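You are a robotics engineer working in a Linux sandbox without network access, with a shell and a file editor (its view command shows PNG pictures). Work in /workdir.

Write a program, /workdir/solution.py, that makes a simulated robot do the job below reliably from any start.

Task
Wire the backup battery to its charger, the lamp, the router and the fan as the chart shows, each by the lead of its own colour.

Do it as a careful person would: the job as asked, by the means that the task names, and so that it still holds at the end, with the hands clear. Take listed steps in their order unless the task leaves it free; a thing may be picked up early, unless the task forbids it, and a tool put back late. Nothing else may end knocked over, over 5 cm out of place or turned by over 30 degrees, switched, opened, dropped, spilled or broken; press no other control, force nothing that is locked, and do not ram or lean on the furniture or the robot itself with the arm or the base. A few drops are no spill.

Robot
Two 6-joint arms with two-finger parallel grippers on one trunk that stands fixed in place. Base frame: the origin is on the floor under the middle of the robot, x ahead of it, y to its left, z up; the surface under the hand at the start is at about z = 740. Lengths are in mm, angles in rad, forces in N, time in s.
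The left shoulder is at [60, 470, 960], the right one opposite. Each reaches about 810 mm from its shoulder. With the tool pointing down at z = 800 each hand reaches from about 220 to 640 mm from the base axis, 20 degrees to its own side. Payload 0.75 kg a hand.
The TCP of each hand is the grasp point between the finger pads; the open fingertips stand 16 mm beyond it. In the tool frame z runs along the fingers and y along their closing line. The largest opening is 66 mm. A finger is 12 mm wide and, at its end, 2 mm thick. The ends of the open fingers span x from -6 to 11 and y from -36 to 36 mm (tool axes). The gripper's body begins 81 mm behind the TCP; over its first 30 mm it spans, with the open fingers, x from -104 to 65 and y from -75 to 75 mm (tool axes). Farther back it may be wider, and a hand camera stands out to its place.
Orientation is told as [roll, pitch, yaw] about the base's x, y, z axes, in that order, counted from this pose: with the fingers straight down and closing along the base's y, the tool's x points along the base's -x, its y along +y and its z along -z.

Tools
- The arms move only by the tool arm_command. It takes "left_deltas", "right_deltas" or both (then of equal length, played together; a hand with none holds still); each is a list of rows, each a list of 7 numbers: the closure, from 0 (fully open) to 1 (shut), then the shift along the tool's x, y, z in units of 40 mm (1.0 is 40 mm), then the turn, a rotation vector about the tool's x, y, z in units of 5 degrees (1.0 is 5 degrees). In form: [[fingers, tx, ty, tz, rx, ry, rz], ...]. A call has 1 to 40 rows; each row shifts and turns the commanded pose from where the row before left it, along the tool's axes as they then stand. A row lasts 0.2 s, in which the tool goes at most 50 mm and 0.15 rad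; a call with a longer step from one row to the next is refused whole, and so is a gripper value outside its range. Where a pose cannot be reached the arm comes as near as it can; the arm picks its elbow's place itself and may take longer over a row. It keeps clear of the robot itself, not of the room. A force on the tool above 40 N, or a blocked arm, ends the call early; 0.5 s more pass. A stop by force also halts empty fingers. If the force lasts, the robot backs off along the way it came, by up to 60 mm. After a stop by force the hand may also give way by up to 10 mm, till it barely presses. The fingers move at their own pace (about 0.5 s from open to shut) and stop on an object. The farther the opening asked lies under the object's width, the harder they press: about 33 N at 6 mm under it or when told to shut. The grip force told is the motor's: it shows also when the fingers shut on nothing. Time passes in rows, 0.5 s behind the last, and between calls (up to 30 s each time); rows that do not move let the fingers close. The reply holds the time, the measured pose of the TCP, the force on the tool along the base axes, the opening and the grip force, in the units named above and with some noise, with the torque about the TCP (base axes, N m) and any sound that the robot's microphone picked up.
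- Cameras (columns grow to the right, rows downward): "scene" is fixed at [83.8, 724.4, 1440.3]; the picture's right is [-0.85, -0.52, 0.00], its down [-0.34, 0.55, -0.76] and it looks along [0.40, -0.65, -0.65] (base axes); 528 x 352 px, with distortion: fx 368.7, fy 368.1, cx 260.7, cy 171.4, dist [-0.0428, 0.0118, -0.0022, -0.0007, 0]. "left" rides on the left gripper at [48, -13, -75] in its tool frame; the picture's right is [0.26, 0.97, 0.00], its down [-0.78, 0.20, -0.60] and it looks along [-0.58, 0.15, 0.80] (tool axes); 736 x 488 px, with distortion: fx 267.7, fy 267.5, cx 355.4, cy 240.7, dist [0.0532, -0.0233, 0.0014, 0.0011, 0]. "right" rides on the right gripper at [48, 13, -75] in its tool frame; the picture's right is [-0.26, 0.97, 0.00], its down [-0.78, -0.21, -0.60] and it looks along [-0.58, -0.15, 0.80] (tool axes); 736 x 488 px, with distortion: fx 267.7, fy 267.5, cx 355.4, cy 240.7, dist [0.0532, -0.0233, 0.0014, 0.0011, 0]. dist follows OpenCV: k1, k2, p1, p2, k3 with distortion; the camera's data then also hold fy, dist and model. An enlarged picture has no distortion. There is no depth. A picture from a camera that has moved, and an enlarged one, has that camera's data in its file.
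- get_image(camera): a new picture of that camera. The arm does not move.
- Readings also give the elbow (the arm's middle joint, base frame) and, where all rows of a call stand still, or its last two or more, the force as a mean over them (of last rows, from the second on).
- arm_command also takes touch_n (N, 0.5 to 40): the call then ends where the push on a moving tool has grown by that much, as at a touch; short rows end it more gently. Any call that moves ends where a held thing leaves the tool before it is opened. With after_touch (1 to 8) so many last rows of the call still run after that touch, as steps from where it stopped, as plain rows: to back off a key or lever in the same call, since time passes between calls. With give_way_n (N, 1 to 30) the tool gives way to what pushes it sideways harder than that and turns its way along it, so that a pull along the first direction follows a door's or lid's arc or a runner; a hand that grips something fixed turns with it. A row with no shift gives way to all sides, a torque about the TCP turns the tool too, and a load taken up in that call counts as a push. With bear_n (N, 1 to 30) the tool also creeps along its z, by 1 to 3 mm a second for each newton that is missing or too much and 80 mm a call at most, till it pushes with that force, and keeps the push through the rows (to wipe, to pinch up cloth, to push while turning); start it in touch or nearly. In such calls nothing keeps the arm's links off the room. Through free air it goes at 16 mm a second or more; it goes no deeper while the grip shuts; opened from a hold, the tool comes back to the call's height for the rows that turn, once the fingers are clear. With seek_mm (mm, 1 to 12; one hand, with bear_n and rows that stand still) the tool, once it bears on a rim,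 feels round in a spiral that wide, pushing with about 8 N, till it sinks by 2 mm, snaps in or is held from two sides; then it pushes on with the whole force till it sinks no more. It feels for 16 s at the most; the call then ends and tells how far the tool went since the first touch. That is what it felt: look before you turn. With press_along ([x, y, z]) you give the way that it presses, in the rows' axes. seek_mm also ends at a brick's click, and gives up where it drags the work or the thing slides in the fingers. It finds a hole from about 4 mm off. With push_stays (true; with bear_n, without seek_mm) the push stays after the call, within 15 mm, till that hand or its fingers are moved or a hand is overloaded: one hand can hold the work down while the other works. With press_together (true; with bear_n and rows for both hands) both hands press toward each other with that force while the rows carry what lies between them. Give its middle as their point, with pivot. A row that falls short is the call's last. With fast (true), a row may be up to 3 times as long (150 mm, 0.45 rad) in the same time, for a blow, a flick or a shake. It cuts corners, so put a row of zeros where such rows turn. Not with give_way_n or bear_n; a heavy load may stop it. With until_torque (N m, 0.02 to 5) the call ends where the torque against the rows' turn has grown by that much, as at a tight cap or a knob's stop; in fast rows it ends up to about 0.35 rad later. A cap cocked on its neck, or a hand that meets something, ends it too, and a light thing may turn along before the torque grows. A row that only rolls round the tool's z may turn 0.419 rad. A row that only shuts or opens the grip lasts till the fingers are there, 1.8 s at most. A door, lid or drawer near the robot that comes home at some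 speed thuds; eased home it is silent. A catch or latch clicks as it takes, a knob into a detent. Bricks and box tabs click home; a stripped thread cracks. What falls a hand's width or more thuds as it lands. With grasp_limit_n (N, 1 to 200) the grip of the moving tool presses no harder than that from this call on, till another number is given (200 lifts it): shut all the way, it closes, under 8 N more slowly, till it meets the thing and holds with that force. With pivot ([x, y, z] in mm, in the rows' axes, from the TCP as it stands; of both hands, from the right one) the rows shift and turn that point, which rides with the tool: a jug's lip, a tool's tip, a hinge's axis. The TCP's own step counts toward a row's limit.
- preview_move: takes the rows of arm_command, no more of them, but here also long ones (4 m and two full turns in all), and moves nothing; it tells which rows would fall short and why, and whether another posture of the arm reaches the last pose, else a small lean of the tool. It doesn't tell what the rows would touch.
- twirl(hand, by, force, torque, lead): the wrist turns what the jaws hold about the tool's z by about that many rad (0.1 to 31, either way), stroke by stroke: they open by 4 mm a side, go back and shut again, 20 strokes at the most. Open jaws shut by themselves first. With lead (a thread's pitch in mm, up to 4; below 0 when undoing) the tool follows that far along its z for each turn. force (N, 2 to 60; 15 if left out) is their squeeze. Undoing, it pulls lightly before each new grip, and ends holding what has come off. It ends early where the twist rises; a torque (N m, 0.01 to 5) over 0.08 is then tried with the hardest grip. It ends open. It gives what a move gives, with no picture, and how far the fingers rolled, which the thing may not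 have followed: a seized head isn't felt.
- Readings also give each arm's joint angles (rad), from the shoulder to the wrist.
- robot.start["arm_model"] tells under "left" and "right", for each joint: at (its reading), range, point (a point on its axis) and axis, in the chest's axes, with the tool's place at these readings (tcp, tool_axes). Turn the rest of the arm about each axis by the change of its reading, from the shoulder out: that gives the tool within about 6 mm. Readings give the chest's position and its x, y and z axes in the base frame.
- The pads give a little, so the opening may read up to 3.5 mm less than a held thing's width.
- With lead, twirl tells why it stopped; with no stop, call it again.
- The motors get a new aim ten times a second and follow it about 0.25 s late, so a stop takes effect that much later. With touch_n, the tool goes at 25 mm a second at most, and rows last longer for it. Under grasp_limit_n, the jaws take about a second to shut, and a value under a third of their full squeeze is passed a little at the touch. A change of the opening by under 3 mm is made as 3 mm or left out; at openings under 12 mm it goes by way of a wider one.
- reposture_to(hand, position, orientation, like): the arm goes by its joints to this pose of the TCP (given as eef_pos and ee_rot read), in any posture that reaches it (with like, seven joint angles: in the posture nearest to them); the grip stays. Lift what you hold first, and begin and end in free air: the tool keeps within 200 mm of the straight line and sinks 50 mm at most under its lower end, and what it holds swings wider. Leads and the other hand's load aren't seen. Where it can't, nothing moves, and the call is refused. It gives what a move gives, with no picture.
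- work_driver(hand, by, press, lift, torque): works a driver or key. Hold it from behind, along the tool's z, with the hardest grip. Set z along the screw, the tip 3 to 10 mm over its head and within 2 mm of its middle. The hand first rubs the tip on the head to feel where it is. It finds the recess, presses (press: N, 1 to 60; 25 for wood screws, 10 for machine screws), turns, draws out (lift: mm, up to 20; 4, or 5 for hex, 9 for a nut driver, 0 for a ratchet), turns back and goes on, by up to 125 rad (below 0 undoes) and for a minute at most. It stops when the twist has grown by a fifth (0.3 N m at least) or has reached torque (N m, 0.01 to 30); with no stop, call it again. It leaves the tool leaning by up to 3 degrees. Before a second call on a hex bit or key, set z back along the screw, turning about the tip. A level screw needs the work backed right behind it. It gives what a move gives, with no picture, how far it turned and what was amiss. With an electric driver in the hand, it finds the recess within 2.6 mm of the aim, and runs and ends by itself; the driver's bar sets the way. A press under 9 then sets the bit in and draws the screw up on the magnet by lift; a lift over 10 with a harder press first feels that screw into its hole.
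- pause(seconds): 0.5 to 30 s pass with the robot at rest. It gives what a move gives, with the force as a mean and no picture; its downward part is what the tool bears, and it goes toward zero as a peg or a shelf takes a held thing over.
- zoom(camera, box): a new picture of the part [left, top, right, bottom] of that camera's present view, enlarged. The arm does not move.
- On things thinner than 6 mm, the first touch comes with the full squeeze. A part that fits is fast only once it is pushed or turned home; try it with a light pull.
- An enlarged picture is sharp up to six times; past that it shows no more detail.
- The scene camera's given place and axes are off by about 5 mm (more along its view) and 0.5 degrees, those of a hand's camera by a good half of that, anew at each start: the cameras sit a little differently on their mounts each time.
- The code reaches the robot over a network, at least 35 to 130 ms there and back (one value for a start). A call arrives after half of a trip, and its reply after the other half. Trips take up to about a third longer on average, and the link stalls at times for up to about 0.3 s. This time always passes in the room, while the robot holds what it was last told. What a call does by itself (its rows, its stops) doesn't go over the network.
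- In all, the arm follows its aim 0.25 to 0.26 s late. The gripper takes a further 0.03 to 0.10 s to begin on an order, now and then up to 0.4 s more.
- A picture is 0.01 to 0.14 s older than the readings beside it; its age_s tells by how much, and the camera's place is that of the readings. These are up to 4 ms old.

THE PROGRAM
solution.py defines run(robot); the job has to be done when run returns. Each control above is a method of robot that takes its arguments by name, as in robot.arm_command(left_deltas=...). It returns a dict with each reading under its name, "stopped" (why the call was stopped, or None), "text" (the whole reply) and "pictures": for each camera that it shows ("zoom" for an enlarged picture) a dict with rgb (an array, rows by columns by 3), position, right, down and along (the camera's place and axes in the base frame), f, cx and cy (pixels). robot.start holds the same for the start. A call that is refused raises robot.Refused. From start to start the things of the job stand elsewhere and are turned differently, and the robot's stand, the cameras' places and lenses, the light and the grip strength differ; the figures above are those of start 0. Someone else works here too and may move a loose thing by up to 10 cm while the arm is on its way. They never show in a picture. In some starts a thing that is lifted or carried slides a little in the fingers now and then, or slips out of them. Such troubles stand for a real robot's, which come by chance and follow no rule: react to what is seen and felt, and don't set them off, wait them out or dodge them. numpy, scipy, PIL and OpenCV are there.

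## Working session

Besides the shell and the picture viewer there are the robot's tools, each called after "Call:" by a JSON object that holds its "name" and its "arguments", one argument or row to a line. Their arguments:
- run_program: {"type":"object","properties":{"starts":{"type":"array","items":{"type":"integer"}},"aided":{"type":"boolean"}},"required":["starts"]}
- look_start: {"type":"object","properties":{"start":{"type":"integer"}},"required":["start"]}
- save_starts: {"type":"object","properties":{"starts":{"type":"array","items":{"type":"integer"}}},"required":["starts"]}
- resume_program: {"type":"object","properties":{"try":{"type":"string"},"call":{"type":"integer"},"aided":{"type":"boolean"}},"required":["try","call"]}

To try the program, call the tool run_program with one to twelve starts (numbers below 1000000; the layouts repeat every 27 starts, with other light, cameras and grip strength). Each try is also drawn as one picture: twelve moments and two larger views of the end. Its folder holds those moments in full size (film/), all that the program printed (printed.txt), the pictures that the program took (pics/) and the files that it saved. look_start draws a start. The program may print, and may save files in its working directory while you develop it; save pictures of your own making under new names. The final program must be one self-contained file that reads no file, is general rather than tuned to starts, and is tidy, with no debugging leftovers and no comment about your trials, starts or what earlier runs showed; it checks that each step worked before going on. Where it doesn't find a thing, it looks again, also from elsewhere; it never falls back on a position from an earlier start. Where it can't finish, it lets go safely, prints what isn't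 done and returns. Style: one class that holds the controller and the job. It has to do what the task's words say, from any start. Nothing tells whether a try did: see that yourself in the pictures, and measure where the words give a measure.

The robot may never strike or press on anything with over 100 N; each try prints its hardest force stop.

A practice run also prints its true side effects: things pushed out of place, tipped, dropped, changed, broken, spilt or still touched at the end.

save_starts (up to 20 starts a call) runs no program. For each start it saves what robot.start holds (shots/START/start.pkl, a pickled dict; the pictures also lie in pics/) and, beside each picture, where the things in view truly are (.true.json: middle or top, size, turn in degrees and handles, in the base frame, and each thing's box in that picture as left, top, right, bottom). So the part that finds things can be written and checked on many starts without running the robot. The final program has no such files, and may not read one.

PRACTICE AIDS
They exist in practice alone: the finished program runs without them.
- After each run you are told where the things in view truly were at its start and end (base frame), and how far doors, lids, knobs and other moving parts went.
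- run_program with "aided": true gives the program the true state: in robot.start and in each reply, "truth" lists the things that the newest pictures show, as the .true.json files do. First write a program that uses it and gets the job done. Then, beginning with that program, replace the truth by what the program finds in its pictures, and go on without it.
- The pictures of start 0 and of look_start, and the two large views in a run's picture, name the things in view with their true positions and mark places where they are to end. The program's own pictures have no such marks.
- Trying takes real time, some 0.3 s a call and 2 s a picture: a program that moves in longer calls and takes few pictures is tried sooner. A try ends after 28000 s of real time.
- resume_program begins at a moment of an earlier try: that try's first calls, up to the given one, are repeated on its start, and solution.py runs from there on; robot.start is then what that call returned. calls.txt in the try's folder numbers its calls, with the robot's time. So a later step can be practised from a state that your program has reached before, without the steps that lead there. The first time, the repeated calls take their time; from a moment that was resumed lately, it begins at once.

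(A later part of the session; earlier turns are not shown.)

```bash
cd /workdir && ls && wc -l src/* && cat src/a_head.py src/b_vision.py
```

```text
__pycache__
an1.py
an10.py
an11.py
an12.py
an2.py
an3.py
an4.py
an5.py
an6.py
an7.py
an8.py
an9.py
build.sh
dev.py
ds.py
geo.py
kin.py
mont.py
ov.py
pics
r1.py
ring0.py
runs
sh.py
shots
solution.py
src
start0
tmp
tp.py
tv.py
v0.py
v1.py
v2.py
v3.py
  100 src/a_head.py
  283 src/b_vision.py
  117 src/c_body.py
  195 src/d_class.py
   49 src/dev.py
  259 src/e_job.py
   20 src/t1.py
   25 src/t2.py
   34 src/t3.py
 1082 total
"""Wires the backup battery to its charger, the lamp, the router and the fan.

The hands' cameras find the socket rings and, from them, the board and the arms' own errors.
Each plug is then taken from the table, measured in the fingers, steered onto its socket by
sight and pushed home. Lengths are in mm, angles in rad, forces in N.
"""
from itertools import product
from types import SimpleNamespace as NS

import cv2
import numpy as np
from scipy.ndimage import gaussian_filter1d
from scipy.optimize import least_squares
from scipy.spatial.transform import Rotation

UP = np.array([0.0, 0.0, 1.0])
FINGERS_DOWN = np.diag([-1.0, 1.0, -1.0])
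JOINTS = [0, 1, 3, 4, 5, 6]
SIDE = {"left": 1, "right": -1}
TABLE = 740.0
LEVER = 200.0  # a turn counts as the shift that it makes at this distance
# How far each joint's aim has to lead it to turn it backward and forward.
FRICTION_LAG = np.array([[-5, -36, -13, -6, -6, -6], [5, 0, 5, 6, 6, 6]]) / 1000
STIFFNESS = np.array([280, 280, 280, 55, 55, 55]) * 1000.0  # N mm a rad
# How far the joints' readings and a camera's mount (turn, shift) are usually off.
OFFSET_SPREAD = np.radians([1.5, 1.0, 1.0, 4.0, 3.0, 2.0])
MOUNT_SPREAD = np.array([0.01, 0.01, 0.01, 3.0, 3.0, 3.0])
# The left hand's views of the board, mirrored for the right: distance, y, height, yaw, lean, roll.
SURVEY = [(165, 250, 140, 0, 0.8, 0), (145, 110, 120, 0, 0.85, 0), (145, 110, 70, 0, 0.5, 0),
          (125, 200, 70, 0, 0.5, -0.25), (125, 290, 70, 0.15, 0.5, 0), (125, 380, 70, 0, 0.45, -0.4),
          (145, 330, 160, -0.3, 0.9, 0), (165, 250, 160, 0, 0.15, 0)]

# The sockets from left to right: name, place along the board, colour of the face, lead.
SOCKETS = [("charger", 348.0, "red", "red"), ("lamp", 209.5, "yellow", "yellow"),
           ("battery CHARGE", 78.0, "black", "red"), ("battery LAMP", 26.0, "black", "yellow"),
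           ("battery ROUTER", -26.0, "black", "white"), ("battery FAN", -78.0, "black", "blue"),
           ("router", -211.5, "white", "white"), ("fan", -349.0, "blue", "blue")]
ALONG = np.array([s[1] for s in SOCKETS])
SOCKET_HEIGHT, RING, HOLE = 45.0, 9.1, 3.25
# Corners of what stands on the board, from the middle of the sockets' row: the devices, the board,
# the lamp's shade and stem, the router's aerials, the fan's cage, and the chart behind them.
OBSTACLES = np.array([[(0, -400, -45), (120, 400, 45)], [(-16, -420, -45), (130, 420, -25)],
                      [(-10, 173, 130), (62, 246, 178)], [(20, 200, 0), (70, 220, 170)],
                      [(58, -260, 0), (75, -163, 150)], [(25, -411, 45), (95, -287, 170)],
                      [(150, -400, -45), (400, 400, 260)]], float)
# Corners of the hand's parts in the tool frame: the fingers, their bulges, rail, housing and camera.
HAND_PARTS = [[(-10, -18, -20), (16, 18, -10)], [(-22, -32, -81), (28, 32, -35)], [(-45, -75, -111), (30, 75, -81)],
              [(-104, -24, -160), (40, 24, -92)], [(35, -35, -95), (68, 35, -60)]]
HAND = np.concatenate([np.stack(np.meshgrid(*[np.linspace(a, b, int((b - a) / 16) + 2) for a, b in zip(*part)]), -1)
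                       .reshape(-1, 3) for part in HAND_PARTS])

# A plug: a pin, a round body, and a boot that tapers to the cord.
PIN, BODY, BOOT = 10.0, 30.0, 10.0
BODY_R, BOOT_R, BOOT_END_R, CORD_R, BEVEL = 6.43, 4.46, 2.97, 2.25, 0.75
GRIP_PLACE = 17.0  # from the body's front to the middle of the finger pads
LIFT, STANDOFF = 45.0, 80.0  # how high it is lifted, and how far from the socket its body arrives
# Points of its outline: part (body, boot, front rim, rear rim, boot's end), side, place on the part.
OUTLINE = np.array([(part, side, t) for side in (1, -1) for part, places in enumerate(
    [(0.04, 0.96, 20), (0.1, 0.92, 8), (0.05, 0.9, 10), (0.15, 1.1, 8), (0.15, 0.8, 4)]) for t in np.linspace(*places)])
TINT = {"red": (1.0, -1.0, 0.0), "yellow": (0.7, 0.3, -1.0), "blue": (-0.3, -0.7, 1.0), "white": (1.0, 0.0, 0.0)}


def unit(v):
    return v / np.maximum(np.linalg.norm(v, axis=-1, keepdims=True), 1e-9)


def turn(vector):
    """Rotation matrix of a rotation vector."""
    return cv2.Rodrigues(np.asarray(vector, float))[0]


def turn_of(matrix):
    """Rotation vectors of rotation matrices."""
    return Rotation.from_matrix(matrix.reshape(-1, 3, 3)).as_rotvec().reshape(matrix.shape[:-1])


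def heading(yaw, rise=0.0):
    return np.array([np.cos(yaw) * np.cos(rise), np.sin(yaw) * np.cos(rise), np.sin(rise)])


def yaw_of(v):
    return np.arctan2(v[1], v[0])


def attitude(yaw, lean, roll=0.0):
    """Tool axes with the fingertips leaning ahead along yaw, rolled about that direction."""
    return turn([0, 0, yaw]) @ turn([roll, 0, 0]) @ turn([0, -lean, 0]) @ FINGERS_DOWN


def middle_of(plug):
    return plug.front - plug.axis * BODY / 2


def spokes(normal, count):
    """Unit vectors round a normal."""
    first = unit(np.cross(UP, normal))
    a = np.arange(count)[:, None] * 2 * np.pi / count
    return np.cos(a) * first + np.sin(a) * np.cross(normal, first)


def project(view, points):
    local = (points - view.p) @ view.R
    return local[..., :2] / np.maximum(local[..., 2:], 1e-3) * view.f + view.c


def sight(view, pixel):
    return unit(view.R @ np.append((pixel - view.c) / view.f, 1.0))


def in_picture(view, pixels, margin=3):
    return ((pixels > margin) & (pixels < np.array(view.rgb.shape[1::-1]) - 1 - margin)).all(-1)


def sample(image, pixels):
    grid = pixels.reshape(-1, pixels.shape[-2], 2).astype(np.float32)
    found = cv2.remap(image, grid, None, cv2.INTER_LINEAR, borderMode=cv2.BORDER_REPLICATE)
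    return found.reshape(pixels.shape[:-1] + image.shape[2:])


def slopes(image, pixels, normals, reach):
    """Offsets along the normals, and the picture's slope at each."""
    count = int(max(reach, 1.5) * 3) + 9
    offsets = np.arange(-count, count + 1) / 3
    line = pixels[:, None] + normals[:, None] * offsets[:, None]
    across = normals[:, None, ::-1] * [1, -1]
    profile = sum(sample(image, line + k * across) for k in (-1, 0, 1)) / 3
    return offsets[8:-8], gaussian_filter1d(profile, 3, axis=1, order=1)[:, 8:-8] * 3


def peaks(offsets, slope):
    """Place and height of each row's highest peak."""
    k = slope[:, 1:-1].argmax(1) + 1
    a, b, c = (slope[np.arange(len(k)), k + j] for j in (-1, 0, 1))
    return offsets[k] + np.clip((a - c) / np.minimum(2 * (a - 2 * b + c), -1e-6), -1, 1) / 3, b


def robust_step(jacobian, offsets, weights, scale, firmness, drift):
    """Outlier-proof step of an outline's pose towards measured edges, held by a prior."""
    step = np.zeros(jacobian.shape[1])
    for _ in range(5):
        w = weights / (1 + ((offsets - jacobian @ step) / scale) ** 2)
        step = np.linalg.solve(jacobian.T @ (jacobian * w[:, None]) + firmness,
                               jacobian.T @ (w * offsets) - firmness @ drift)
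    return step, offsets - jacobian @ step


def colour_masks(rgb):
    """Where the picture shows the colour of each lead, and of the table."""
    hue, sat, val = cv2.split(cv2.cvtColor(cv2.GaussianBlur(rgb, (0, 0), 0.7) / 255, cv2.COLOR_RGB2HSV))
    table = (hue > 155) & (hue < 207) & (sat > 0.2) & (val > 0.12)
    level = np.median(val[table]) if table.sum() > 50 else 0.45
    return {"red": ((hue < 14) | (hue > 340)) & (sat > 0.4) & (val > 0.15),
            "yellow": (hue > 40) & (hue < 68) & (sat > 0.42) & (val > 0.25),
            "blue": (hue > 211) & (hue < 245) & (sat > 0.45) & (val > 0.18),
            "white": (sat < 0.2) & (val > 1.0 * level), "table": table}


def face_colour(rgb):
    r, g, b = rgb
    if r > 1.7 * g and r > 50:
        return "red"
    if min(r, g) > 1.5 * b and r > 70:
        return "yellow"
    if b > 1.7 * r and b > 1.4 * g and b > 60:
        return "blue"
    return "white" if min(rgb) > 90 else "black"


def fit_ring(view, centre, normal, play=0.15, reaches=(2, 1.5, 1, 0.6, 0.4, 0.4), depth=50.0, hidden=None):
    """Fits a socket's ring and hole. play and depth tell how far normal and distance are trusted."""
    count = 72
    start = np.r_[centre, yaw_of(normal), np.arcsin(normal[2])]
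    radii = np.repeat([RING, HOLE], count)[:, None]
    ray = unit(centre - view.p)
    firmness = np.diag([4e-4, 4e-4, 4e-4, (0.5 / play) ** 2, (0.5 / play) ** 2])
    firmness[:3, :3] += np.outer(ray, ray) * (0.5 / depth) ** 2

    def outline(x, wider=0.0):
        return project(view, x[:3] + np.tile(spokes(heading(*x[3:]), count), (2, 1)) * (radii + wider))

    x = start.copy()
    for reach in reaches:
        pixels = outline(x)
        outward = outline(x, 1.0) - pixels
        scale = np.linalg.norm(outward, axis=1).mean()
        tangent = np.concatenate([np.roll(u, 1, 0) - np.roll(u, -1, 0) for u in np.split(pixels, 2)])
        normals = unit(tangent[:, ::-1] * [1, -1])
        normals *= np.sign((normals * outward).sum(1))[:, None]
        free = in_picture(view, pixels) & (True if hidden is None else sample(hidden, pixels) < 0.5)
        if free[:count].sum() < 6 or scale > 40:
            return None
        inner, outer = (sample(view.rgb, outline(x, d))[:count][free[:count]] for d in (-2.2, 2.2))
        step_up = outer - inner
        strong = np.linalg.norm(step_up, axis=1) >= np.median(np.linalg.norm(step_up, axis=1))
        offsets, slope = slopes(view.rgb, pixels, normals, reach * scale)
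        found, height = peaks(offsets, np.r_[slope[:count] @ unit(np.median(step_up[strong], axis=0)),
                                             slope[count:].sum(2) / 3 ** 0.5])
        seen = free & (height > 2)
        jacobian = np.array([((outline(x + e * 1e-4) - pixels) * normals).sum(1) / 1e-4 for e in np.eye(5)]).T
        step, rest = robust_step(jacobian, found, seen * np.repeat([1, 0.3], count),
                                 max(0.4, reach * scale / 4), firmness, x - start)
        x += step
    good = seen & (np.abs(rest) < max(0.6, 0.12 * scale))
    return NS(centre=x[:3], normal=heading(*x[3:]), rim=good[:count].mean(), hole=good[count:].mean(),
              size=scale * RING, face=face_colour(np.median(outer, axis=0)))


def find_rings(view):
    """All socket rings that the picture shows whole: dark spots in an even, lighter collar."""
    grey = cv2.GaussianBlur(view.rgb.min(2), (0, 0), 0.7)
    circle = spokes(heading(0), 16)
    spots = []
    for level in range(24, 170, 12):
        _, labels, stats, centres = cv2.connectedComponentsWithStats((grey < level).astype(np.uint8))
        area, box = stats[:, 4], stats[:, 2:4]
        for i in np.flatnonzero((area >= 10) & (area < 9000) & (area > 0.45 * box.prod(1))
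                                & (box.max(1) < 3 * box.min(1))):
            x, y, w, h, _ = stats[i]
            spread = np.cov(np.argwhere(labels[y:y + h, x:x + w] == i)[:, ::-1].T) + np.eye(2) / 12
            shape = 2 * np.linalg.cholesky(spread)
            if abs(area[i] / (np.pi * np.linalg.det(shape)) - 1) < 0.08:
                tones = sample(grey, centres[i] + np.multiply.outer([0.4, 1.7, 2.1], circle[:, 1:] @ shape.T))
                spots.append((np.percentile(tones[1:], 10) - tones[0].mean() - 2 * tones[1:].std(), centres[i], shape))
    rings, tried = [], []
    for score, pixel, shape in sorted(spots, key=lambda s: -s[0]):
        ray = sight(view, pixel)
        if score < 12 or ray[0] < 0.35 or ray[2] > 0.1 or any(np.linalg.norm(pixel - t) < 4 for t in tried):
            continue
        tried.append(pixel)
        model = project(view, view.p + ray * 200 + circle * HOLE)
        distance = 200 * np.sqrt(np.sqrt(np.linalg.det(2 * np.cov(model.T, bias=True))) / np.linalg.det(shape))
        fits = [fit_ring(view, view.p + ray * distance * k, heading(0)) for k in (1, 0.8, 1.2)]
        ring = max(filter(None, fits), key=lambda r: r.rim, default=None)
        if ring and ring.rim > 0.75 and ring.size > 6 and abs(ring.centre[2] - TABLE - SOCKET_HEIGHT) < 80:
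            rings.append(ring)
    return rings


def name_rings(rings):
    """Pairs of socket number and ring, by the faces' colours and the rings' spacing."""
    readings = set()
    for anchor in rings:
        for k in range(len(SOCKETS)):
            places = [ALONG[k] + np.sign(r.centre[1] - anchor.centre[1]) * np.linalg.norm(r.centre - anchor.centre)
                      for r in rings]
            nearest = [int(np.abs(place - ALONG).argmin()) for place in places]
            readings.add(tuple((j, i) for i, j in enumerate(nearest)
                               if abs(places[i] - ALONG[j]) < 14 and SOCKETS[j][2] == rings[i].face))
    best = [r for r in readings if len(r) == max(map(len, readings))]
    return [(j, rings[i]) for j, i in best[0]] if len(best) == 1 else []


def plug_outline(view, front, axis):
    """Points of the silhouettes of plugs with these front faces and axes: pixels and outward normals."""
    front, axis = front[..., None, :], axis[..., None, :]
    ahead = ((view.p - front) * axis).sum(-1, keepdims=True)
    toward = view.p - front - ahead * axis
    away = np.linalg.norm(toward, axis=-1, keepdims=True) + 1e-6
    toward = toward / away
    part, side, t = (OUTLINE[:, i:i + 1] for i in range(3))
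    taper = (BOOT_R - BOOT_END_R) / BOOT
    on_body = np.arccos(np.clip(BODY_R / away, -1, 1))
    on_boot = np.arccos(np.clip((BOOT_R + taper * (ahead + BODY)) / away, -1, 1))
    parts = [part == i for i in range(5)]
    place = np.select(parts, [-t * (BODY - BEVEL), -BODY - t * BOOT, 0, 0.3 * BEVEL - BODY, -BODY - BOOT])
    radius = np.select(parts, [BODY_R, BOOT_R - taper * t * BOOT, BODY_R, BODY_R - 0.3 * BEVEL, BOOT_END_R])
    angle = side * np.select(parts, [on_body, on_boot, np.where(ahead < 0, t * on_body, np.pi - t * (np.pi - on_body)),
                                     on_body - t * np.sign(ahead + BODY), on_boot - t * np.sign(ahead + BODY + BOOT)])
    radial = np.cos(angle) * toward + np.sin(angle) * np.cross(axis, toward)
    points = front + place * axis + radius * radial
    tangent = np.where(part >= 2, np.cross(axis, radial), axis + parts[1] * taper * radial)
    pixels = project(view, points)
    normals = unit(project(view, points + 0.01 * tangent) - pixels)[..., ::-1] * [1, -1]
    core = project(view, front - axis * np.where(parts[1] | parts[4], BODY + BOOT / 2, BODY / 2))
    return pixels, normals * np.sign(((pixels - core) * normals).sum(-1, keepdims=True))


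def plug_hulls(view, front, axis):
    """Convex outlines in the picture of a plug's body, its boot and the start of its cord."""
    rim = spokes(axis, 24)
    rings = [((0, BODY_R), (BODY - BEVEL, BODY_R)), ((BODY, BOOT_R), (BODY + BOOT, BOOT_END_R)),
             ((BODY + BOOT, CORD_R), (BODY + BOOT + 15, CORD_R + 0.5))]
    return [cv2.convexHull(np.concatenate([project(view, front - s * axis + r * rim) for s, r in ends])
                           .astype(np.float32)) for ends in rings]


def best_guesses(view, colour, fronts, axes, use, band):
    """Candidate poses in the order of how well their outlines part the plug's colour from what is round it."""
    tint = cv2.GaussianBlur(view.rgb @ np.float32(TINT[colour]), (0, 0), max(0.7, band / 3))
    pixels, normals = plug_outline(view, fronts, axes)
    pixels, normals = pixels[:, use], normals[:, use]
    contrast = sample(tint, pixels - band * normals) - sample(tint, pixels + band * normals)
    return [(fronts[i], axes[i]) for i in np.argsort(-np.tanh(contrast / 40).mean(1))]


def fit_plug(view, colour, front, axis, firmness, reaches, use=True):
    """Fits a plug's outline. firmness holds place, yaw and rise to their starting values."""
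    tones, tint = np.log(view.rgb + 12), unit(np.array(TINT[colour]))
    start = np.r_[front, yaw_of(axis), np.arcsin(axis[2])]
    x = start.copy()
    for reach in reaches:
        scale = view.f / np.linalg.norm(x[:3] - view.p)
        if not 0.3 < scale < 40:
            return None
        trials = x + np.r_[np.zeros((1, 5)), np.eye(5) * 1e-4]
        outlines, normals = plug_outline(view, trials[:, :3], heading(*trials[:, 3:].T).T)
        pixels, normals = outlines[0], normals[0]
        hulls = plug_hulls(view, x[:3], heading(*x[3:]))
        bare = np.array([all(cv2.pointPolygonTest(hull, tuple(u), False) < 0 for hull in hulls)
                         for u in pixels + 0.6 * scale * normals])
        bare &= in_picture(view, pixels) & use
        offsets, slope = slopes(tones, pixels, normals, reach * scale)
        found, height = peaks(offsets, np.maximum(-slope @ tint, 0.4 * np.linalg.norm(slope, axis=2)))
        seen = bare & (height > 0.012)
        jacobian = ((outlines[1:] - pixels) * normals).sum(2).T / 1e-4
        step, rest = robust_step(jacobian, found, seen, max(0.5, reach * scale / 4), firmness, x - start)
        x += step
    good = seen & (np.abs(rest) < max(0.8, 0.2 * scale))
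    shares = [good[OUTLINE[:, 0] == i].sum() / max(3, bare[OUTLINE[:, 0] == i].sum()) for i in range(5)]
    return NS(colour=colour, front=x[:3], axis=heading(*x[3:]), shares=shares,
              match=good.sum() / max(0.8 * np.sum(use & np.ones_like(bare)), bare.sum()))


def lying_plug(view, colour, middle, yaw):
    """The plug that lies near a place on the table, pointing along yaw or against it."""
    scale = view.f / np.linalg.norm(middle - view.p)
    firmness = np.diag([0.02, 0.02, 0.6, 1.0, 30.0]) ** 2
    rng = np.random.default_rng(0)
    fits = []
    for way in (yaw, yaw + np.pi):
        axes = heading(way + rng.normal(0, 0.2, 400), np.zeros(400)).T
        fronts = middle + axes * (BODY / 2 + rng.normal(0, 3, (400, 1))) + rng.normal(0, 1.5, (400, 3)) * [1, 1, 0]
        front, axis = best_guesses(view, colour, fronts, axes, OUTLINE[:, 0] < 3, 1.5 * scale)[0]
        fits.append(fit_plug(view, colour, front, axis, firmness, (2.5, 2, 1.5, 1, 0.7, 0.5)))
    return max(filter(None, fits), key=lambda p: p.match + 0.3 * p.shares[1], default=None)


def held_plug(view, colour, front, near_side):
    """The plug between the fingers, in axes along its expected direction."""
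    part, side, t = OUTLINE.T
    # The nearer finger hides one flank and the other finger shades most of the other.
    use = np.where(side == near_side, (part != 0) & ((part != 2) | (t < 0.55)), (part != 0) | (t < 0.4) | (t > 0.85))
    firmness = np.diag([0.1, 0.2, 0.1, 60, 2]) ** 2
    rng = np.random.default_rng(0)
    guesses = [(front, heading(0))]
    for spread in (1, 4):
        axes = heading(np.zeros(1500), rng.normal(0, 0.06 * spread, 1500)).T
        fronts = front + (axes - heading(0)) * GRIP_PLACE + rng.normal(0, (1.5 * spread, 1.2, 2), (1500, 3))
        guesses += best_guesses(view, colour, fronts, axes, use, view.f / 120)[:4]
    fits = [fit_plug(view, colour, *guess, firmness, (1.2, 1, 0.8, 0.6, 0.4, 0.4), use) for guess in guesses]
    return max(filter(None, fits), key=lambda plug: plug.match - np.linalg.norm(plug.front - front) / 100, default=None)


def top_view(view, low, high, height):
    """The picture as seen from above, one pixel a mm, on a level plane; rows run along x."""
    x, y = np.meshgrid(np.arange(low[0], high[0]), np.arange(low[1], high[1]), indexing="ij")
    pixels = project(view, np.stack([x, y, np.full(x.shape, height)], -1))
    return sample(view.rgb, pixels) * in_picture(view, pixels)[..., None].astype(np.float32)


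def find_plugs(view, colour, low, high):
    """The plugs of one colour that lie on the table within a rectangle."""
    level = TABLE + BODY_R
    masks = colour_masks(top_view(view, low, high, level))
    solid = cv2.morphologyEx(masks[colour].astype(np.uint8), cv2.MORPH_CLOSE, np.ones((2, 2), np.uint8))
    width = cv2.distanceTransform(solid, cv2.DIST_L2, 5)
    table = cv2.findNonZero(cv2.erode(masks["table"].astype(np.uint8), np.ones((9, 9), np.uint8)))
    if table is None:
        return []
    on_table = cv2.fillConvexPoly(np.zeros_like(solid), cv2.convexHull(table), 1)
    count, labels, stats, _ = cv2.connectedComponentsWithStats((width > 4.3).astype(np.uint8))
    plugs = []
    for i in range(1, count):
        cells = np.argwhere(labels == i)
        if not 12 < len(cells) < 900 or on_table[tuple(cells.T)].mean() < 0.2:
            continue
        long_way = np.linalg.eigh(np.cov(cells.T))[1][:, 1]
        plug = lying_plug(view, colour, np.append(cells.mean(0) + low, level), yaw_of(long_way))
        if plug and plug.match > 0.55 and abs(plug.front[2] - level) < 25:
            plugs.append(plug)
    return plugs
```

```bash
cd /workdir && cat src/c_body.py src/d_class.py
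```

```text
def make_arm(start, hand):
    """An arm's geometry, and what is known of its state and its errors."""
    model, chest = start["arm_model"][hand], np.array(start["chest position"])
    arm = NS(hand=hand, side=SIDE[hand], at=np.array(model["at"])[JOINTS], range=np.array(model["range"])[JOINTS],
             point=np.array(model["point"])[JOINTS] + chest, axis=unit(np.array(model["axis"])[JOINTS]),
             tcp=model["tcp"] + chest, tool=turn(turn_of(np.transpose(model["tool_axes"]))),
             offsets=np.zeros(6), mount=np.zeros(6), lag=FRICTION_LAG.copy(), closure=0.0, nudge=np.zeros(3))
    arm.q = arm.aim = read_joints(arm, start)
    tool, picture = forward(arm, arm.q), start["pictures"][hand]
    arm.eye = tool.R.T @ (picture["position"] - tool.p)
    arm.eye_axes = turn(turn_of(tool.R.T @ np.transpose([picture[k] for k in ("right", "down", "along")])))
    arm.lens = NS(f=picture["f"], c=np.array([picture["cx"], picture["cy"]]), size=picture["rgb"].shape[1::-1])
    return arm


def forward(arm, q):
    """Place, axes and Jacobian of the tool, for one set of joint angles or many."""
    axes, shift = np.tile(np.eye(3), q.shape[:-1] + (1, 1)), 0.0
    points, ways = [], []
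    for i in range(6):
        angle, cross = (q[..., i] - arm.at[i])[..., None, None], np.cross(np.eye(3), arm.axis[i])
        points.append(axes @ arm.point[i] + shift)
        ways.append(axes @ arm.axis[i])
        axes = axes @ (np.eye(3) + np.sin(angle) * cross + (1 - np.cos(angle)) * (cross @ cross))
        shift = points[-1] - axes @ arm.point[i]
    p = axes @ arm.tcp + shift
    jacobian = np.concatenate([np.cross(ways, p - points), np.multiply(ways, LEVER)], -1)
    return NS(p=p, R=axes @ arm.tool, J=np.moveaxis(jacobian, 0, -1))


def pose_error(tool, p, R):
    return np.concatenate([p - tool.p, LEVER * turn_of(R @ tool.R.swapaxes(-1, -2))], -1)


def damped(jacobian, error, damping):
    back = jacobian.swapaxes(-1, -2)
    return np.linalg.solve(back @ jacobian + damping ** 2 * np.eye(back.shape[-2]), back @ error[..., None])[..., 0]


def inverse(arm, p, R, q):
    """Joint angles near q that put the tool at a pose (one or many), and how far they miss it."""
    for _ in range(40):
        tool = forward(arm, q)
        error = pose_error(tool, p, R)
        step = damped(tool.J, error, 6.0)
        q = q + step / np.maximum(1, np.abs(step).max(-1, keepdims=True) / 0.3)
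        if np.abs(step).max() < 1e-5:
            break
    return q, np.linalg.norm(error, axis=-1)


def read_joints(arm, reply):
    """The joint readings, refined by the finer reading of the tool's pose."""
    q = np.array(reply[arm.hand + "_joint angles"])[JOINTS]
    axes = Rotation.from_euler("xyz", reply[arm.hand + "_ee_rot"]).as_matrix() @ FINGERS_DOWN
    tool = forward(arm, q)
    return q + damped(tool.J, pose_error(tool, np.array(reply[arm.hand + "_eef_pos"]), axes), 120.0)


def joint_path(arm, start, goal, stride, bulge=(0, 0, 0)):
    """Joint angles that take the TCP along a line, or an arch, while the wrist's joints turn evenly."""
    first, last = forward(arm, np.array([start, goal])).p
    length = np.linalg.norm(last - first) + 2 * np.linalg.norm(bulge)
    count = int(max(length, 200 * np.abs(goal - start).max()) / stride) + 1
    share = np.arange(1, count + 1)[:, None] / count
    places = first + share * (last - first) + (1 - (2 * share - 1) ** 4) * bulge
    path = start + share * (goal - start)
    for _ in range(5):
        tool = forward(arm, path)
        path[:, :3] += damped(tool.J[:, :3, :3], places - tool.p, 20.0)
    return path


def eased(start, goal):
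    """Aims that slow down towards the goal, so that no joint is carried past it."""
    shares = (0.45, 0.75, 0.92, 1) if np.abs(goal - start)[:3].max() > 0.012 else (0.65, 1)
    return [start + share * (goal - start) for share in shares]


def postures(arm, p, R):
    """For many poses: the true joint angles with the wrist bent either way, and how awkward they are."""
    seed = np.tile([0.0, 0.4, 1.7, 0.0, 0.9, 0.0], (len(p), 1))
    seed[:, 0] = arm.axis[0, 2] * yaw_of((p - arm.point[1]).T)
    q, miss = inverse(arm, p, R, seed)
    q = (np.array([q, q * [1, 1, 1, 1, -1, 1] + [0, 0, 0, np.pi, 0, np.pi]]) + np.pi) % (2 * np.pi) - np.pi
    q, miss = inverse(arm, p, R, np.where(q[:1, :, 4:5] > 0, q, q[::-1]))
    read = q - arm.offsets
    room = np.minimum(read - arm.range[:, 0], arm.range[:, 1] - read).min(-1)
    bend = np.minimum(np.sign(q[..., 4]) * read[..., 4], np.abs(q[..., 4]))
    return q, (unease(room, 0.12, 0.5) + unease(bend, 0.16, 0.4) + unease(np.minimum(q, read)[..., 2], 0.35, 0.9)
               + np.where(miss < 0.5, 0, np.inf))


def unease(value, least, ample):
    """A cost that is nothing where a value is ample, and endless under the least that will do."""
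    return np.where(value < least, np.inf, 4 * (np.maximum(ample - value, 0) / (ample - least)) ** 2)


def usual_hold(lean, behind=GRIP_PLACE):
    """Front and axis in the tool frame of a plug that was taken from the table with this lean."""
    axis = np.array([-np.cos(lean), 0.0, np.sin(lean)])
    pads = np.array([2.5, 0.0, 16 - (BODY_R - 8.5 * np.sin(lean)) / np.cos(lean)])
    return NS(front=pads + behind * axis, axis=axis)


def plug_axes(axis):
    """Axes of a held plug in the tool frame: ahead, left, up."""
    up = unit(np.cross(axis, [0.0, 1.0, 0.0]))
    return np.column_stack([axis, np.cross(up, axis), up])


def carrying(hold, front, yaw, roll=0.0):
    """The tool's pose that puts a held plug's front at a place, level and pointing along yaw."""
    R = turn(UP * yaw) @ turn([roll, 0, 0]) @ plug_axes(hold.axis).T
    return front - R @ hold.front, R


class Trouble(Exception):
    """A step did not work."""


class Wiring:
    """Controls both arms and does the job."""

    def __init__(self, robot):
        self.robot = robot
        self.reply = robot.start
        self.arms = [make_arm(robot.start, hand) for hand in SIDE]
        self.sightings = []
        self.board = None
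        self.shifts = np.zeros((len(SOCKETS), 3))
        self.done = set()

    # Moving

    def note(self, reply):
        self.reply = reply
        for arm in self.arms:
            arm.q = read_joints(arm, reply)

    def tool(self, arm):
        """Where the tool truly is."""
        return forward(arm, arm.q + arm.offsets)

    def send(self, arm, aims, rest=1, **options):
        """Plays joint aims as rows, with some still rows behind them. Tells whether they all ran."""
        poses = forward(arm, np.vstack([arm.aim, *aims]))
        rows = []
        for p, R, next_p, next_R in zip(poses.p, poses.R, poses.p[1:], poses.R[1:]):
            spin = turn_of(R.T @ next_R)
            count = int(max(np.linalg.norm(next_p - p) / 45, np.linalg.norm(spin) / 0.14)) + 1
            rows += [np.r_[arm.closure, (next_p - p) @ R @ turn(spin * i / count) / count / 40,
                           np.degrees(spin) / count / 5].tolist() for i in range(count)]
        rows += [[arm.closure] + [0.0] * 6] * rest
        for first in range(0, len(rows), 40):
            self.note(self.robot.arm_command(**{arm.hand + "_deltas": rows[first:first + 40]}, **options))
            if self.reply["stopped"]:
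                arm.aim = arm.q
                return False
        arm.aim = aims[-1]
        return True

    def follow(self, arm, path, free=True):
        """Runs through true joint angles, leading each joint by its friction, which is learnt in free air."""
        before, last, slack, way = arm.q, arm.q, arm.aim - arm.q, np.zeros(6)
        aims = []
        for q in path - arm.offsets:
            way = np.where(np.abs(q - last) > 1e-5, np.sign(q - last), way)
            slack = np.select([way < 0, way > 0], arm.lag, slack)
            aims += [q + slack] if aims else eased(arm.aim, q + slack)
            last = q
        if aims and not self.send(arm, aims):
            raise Trouble(self.reply["stopped"])
        if free:
            trust = np.where(np.abs(last - before) < 0.05, 0.5, 0.25)
            arm.lag += trust * np.where([way < 0, way > 0], 1, 0.6) * (arm.aim - arm.q - slack)

    def shift(self, arm, p, R, stride=10.0, free=True):
        """A short straight move."""
        start = arm.q + arm.offsets
        self.follow(arm, joint_path(arm, start, inverse(arm, p, R, start)[0], stride), free)

    def grip(self, arm, opening):
        arm.closure = 1 - opening / 66
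        self.send(arm, [arm.aim], rest=3)

    def clearance(self, p, R):
        """For many poses: the hand's distance from the table, the board's things and the plugs in them."""
        points = p[:, None] + HAND @ R.swapaxes(1, 2)
        if self.board is None:
            return points[..., 2].min(1) - TABLE
        points = (points - self.board[:3]) @ turn(UP * self.board[3])
        plugs = [np.array([(-BODY - BOOT, -BODY_R, -BODY_R), (0, BODY_R, BODY_R)]) + [0, ALONG[k], 0] for k in self.done]
        room = points[..., 2].min(1) + SOCKET_HEIGHT - BODY_R
        for low, high in [*OBSTACLES, *plugs]:
            room = np.minimum(room, np.linalg.norm(points - np.clip(points, low, high), axis=2).min(1))
        return room

    def travel(self, arm, goal):
        """A long move to true joint angles, round what stands in the way."""
        start = arm.q + arm.offsets
        routes = []
        for back, up in ((0, 0), (40, 0), (0, 40), (80, 20), (40, 80), (120, 120)):
            path = joint_path(arm, start, goal, 25.0, (-back, 0, up))
            tools = forward(arm, np.vstack([start, path]))
            routes.append((min(self.clearance(tools.p, tools.R).min(), 20) - (back + up) / 50, path))
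        path = max(routes, key=lambda route: route[0])[1]
        bend = (path[:, 4] - arm.offsets[4]) * np.sign(goal[4] - arm.offsets[4])
        if arm.q[4] * (goal[4] - arm.offsets[4]) < 0:
            # Rows cannot take the wrist through its straight posture: that stretch goes by the joints.
            beyond = min((bend < 0.2).sum(), len(path) - 1)
            self.follow(arm, path[bend < -0.2])
            arm.aim = path[beyond] - arm.offsets
            pose = forward(arm, arm.aim)
            self.note(self.robot.reposture_to(
                hand=arm.hand, position=pose.p.tolist(), like=np.insert(arm.aim, 2, 0).tolist(),
                orientation=Rotation.from_matrix(pose.R @ FINGERS_DOWN).as_euler("xyz").tolist()))
            path = path[beyond:]
        self.follow(arm, path)

    def go(self, arm, p, R):
        """Travels to a pose in the handiest posture. Tells whether there is one."""
        q, cost = postures(arm, np.array([p], float), R[None])
        cost = cost[:, 0] + np.abs(q[:, 0] - arm.q).sum(1)
        if cost.min() < np.inf:
            self.travel(arm, q[cost.argmin(), 0])
        return cost.min() < np.inf

    # Seeing

    def eye(self, arm, q, offsets, mount):
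        tool = forward(arm, q + offsets)
        return NS(p=tool.p + tool.R @ (arm.eye + mount[3:]), R=tool.R @ turn(mount[:3]) @ arm.eye_axes)

    def look(self, arm, at=None, times=1.0):
        """A picture from a hand's camera without distortion: whole, or enlarged round a point."""
        if at is None:
            picture = self.robot.get_image(camera=arm.hand)["pictures"][arm.hand]
        else:
            half = np.array(arm.lens.size) / times / 2
            middle = project(NS(**vars(self.eye(arm, arm.q, arm.offsets, arm.mount)), **vars(arm.lens)), at)
            middle = np.clip(middle, half, arm.lens.size - half)
            box = [round(v) for v in (*(middle - half), *(middle + half))]
            picture = self.robot.zoom(camera=arm.hand, box=box)["pictures"]["zoom"]
        rgb, f, cx, cy = (picture[k] for k in ("rgb", "f", "cx", "cy"))
        if "dist" in picture:
            lenses = [np.array([[f, 0, cx], [0, fy, cy], [0, 0, 1.0]]) for fy in (picture["fy"], f)]
            maps = cv2.initUndistortRectifyMap(lenses[0], np.array(picture["dist"], float), None, lenses[1],
                                               rgb.shape[1::-1], cv2.CV_32FC1)
            rgb = cv2.remap(rgb, *maps, cv2.INTER_CUBIC)
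        return NS(rgb=rgb.astype(np.float32), f=f, c=np.array([cx, cy]),
                  **vars(self.eye(arm, arm.q, arm.offsets, arm.mount)))

    def socket(self, number):
        """Mouth of a socket, and the way into it."""
        return (self.board[:3] + turn(UP * self.board[3]) @ (self.shifts[number] + [0, ALONG[number], 0]),
                heading(self.board[3]))

    def record(self, arm, view, number, ring):
        self.sightings.append(NS(arm=arm, q=arm.q, number=number, size=ring.size,
                                 centre=(ring.centre - view.p) @ view.R, normal=ring.normal @ view.R))
        if self.board is None:
            self.board = np.append(ring.centre - [0, ALONG[number], 0], 0.0)

    def calibrate(self):
        """Fits the board's place, the joints' offsets and the cameras' mounts to all rings seen."""
        groups = [NS(index=i, **{k: np.array([vars(s)[k] for s in self.sightings if s.arm is arm])
                                 for k in ("q", "number", "size", "centre", "normal")})
                  for i, arm in enumerate(self.arms)]
        spread = np.r_[np.tile(np.r_[OFFSET_SPREAD, MOUNT_SPREAD], 2), np.tile([2.0, 2.0, 0.3], len(SOCKETS))]

        def unpack(x):
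            return x[:4], x[4:28].reshape(2, 2, 6), x[28:].reshape(-1, 3)

        def misfit(x):
            board, errors, shifts = unpack(x)
            mouths = board[:3] + (shifts + np.outer(ALONG, [0, 1, 0])) @ turn(UP * board[3]).T
            parts = [x[4:] / spread, [(board[2] - TABLE - SOCKET_HEIGHT) / 1.0]]
            for g in groups:
                if len(g.q):
                    eye = self.eye(self.arms[g.index], g.q, *errors[g.index])
                    rays, normals = (np.einsum("nij,nj->ni", eye.R, v) for v in (g.centre, g.normal))
                    distance, size = np.linalg.norm(rays, axis=1, keepdims=True), g.size[:, None]
                    miss = eye.p + rays - mouths[g.number]
                    deep = (miss * rays / distance).sum(1, keepdims=True)
                    parts += [(miss - deep * rays / distance) / (0.3 + distance / 600),
                              deep / (0.5 + 0.2 * distance / size),
                              np.cross(normals, heading(board[3])) / (0.005 + 0.4 / size)]
            return np.concatenate([np.ravel(part) for part in parts])

        x = np.r_[self.board, np.ravel([(arm.offsets, arm.mount) for arm in self.arms]), self.shifts.ravel()]
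        self.fit = least_squares(misfit, x, loss="soft_l1", x_scale="jac", max_nfev=25, ftol=1e-4)
        self.board, errors, self.shifts = unpack(self.fit.x)
        for arm, error in zip(self.arms, errors):
            arm.offsets, arm.mount = error

    def park(self, arm):
        self.go(arm, [350, 330 * arm.side, 1000], attitude(0, 0.25))

    def survey(self, arm):
        """Looks at the sockets from many postures."""
        for back, y, z, yaw, lean, roll in SURVEY:
            x = 545 if self.board is None else self.board[0]
            if not self.go(arm, [x - back, y * arm.side, TABLE + z], attitude(yaw * arm.side, lean, roll * arm.side)):
                continue
            view = self.look(arm)
            for number, ring in name_rings(find_rings(view)):
                self.record(arm, view, number, ring)
            if self.sightings:
                self.calibrate()
```

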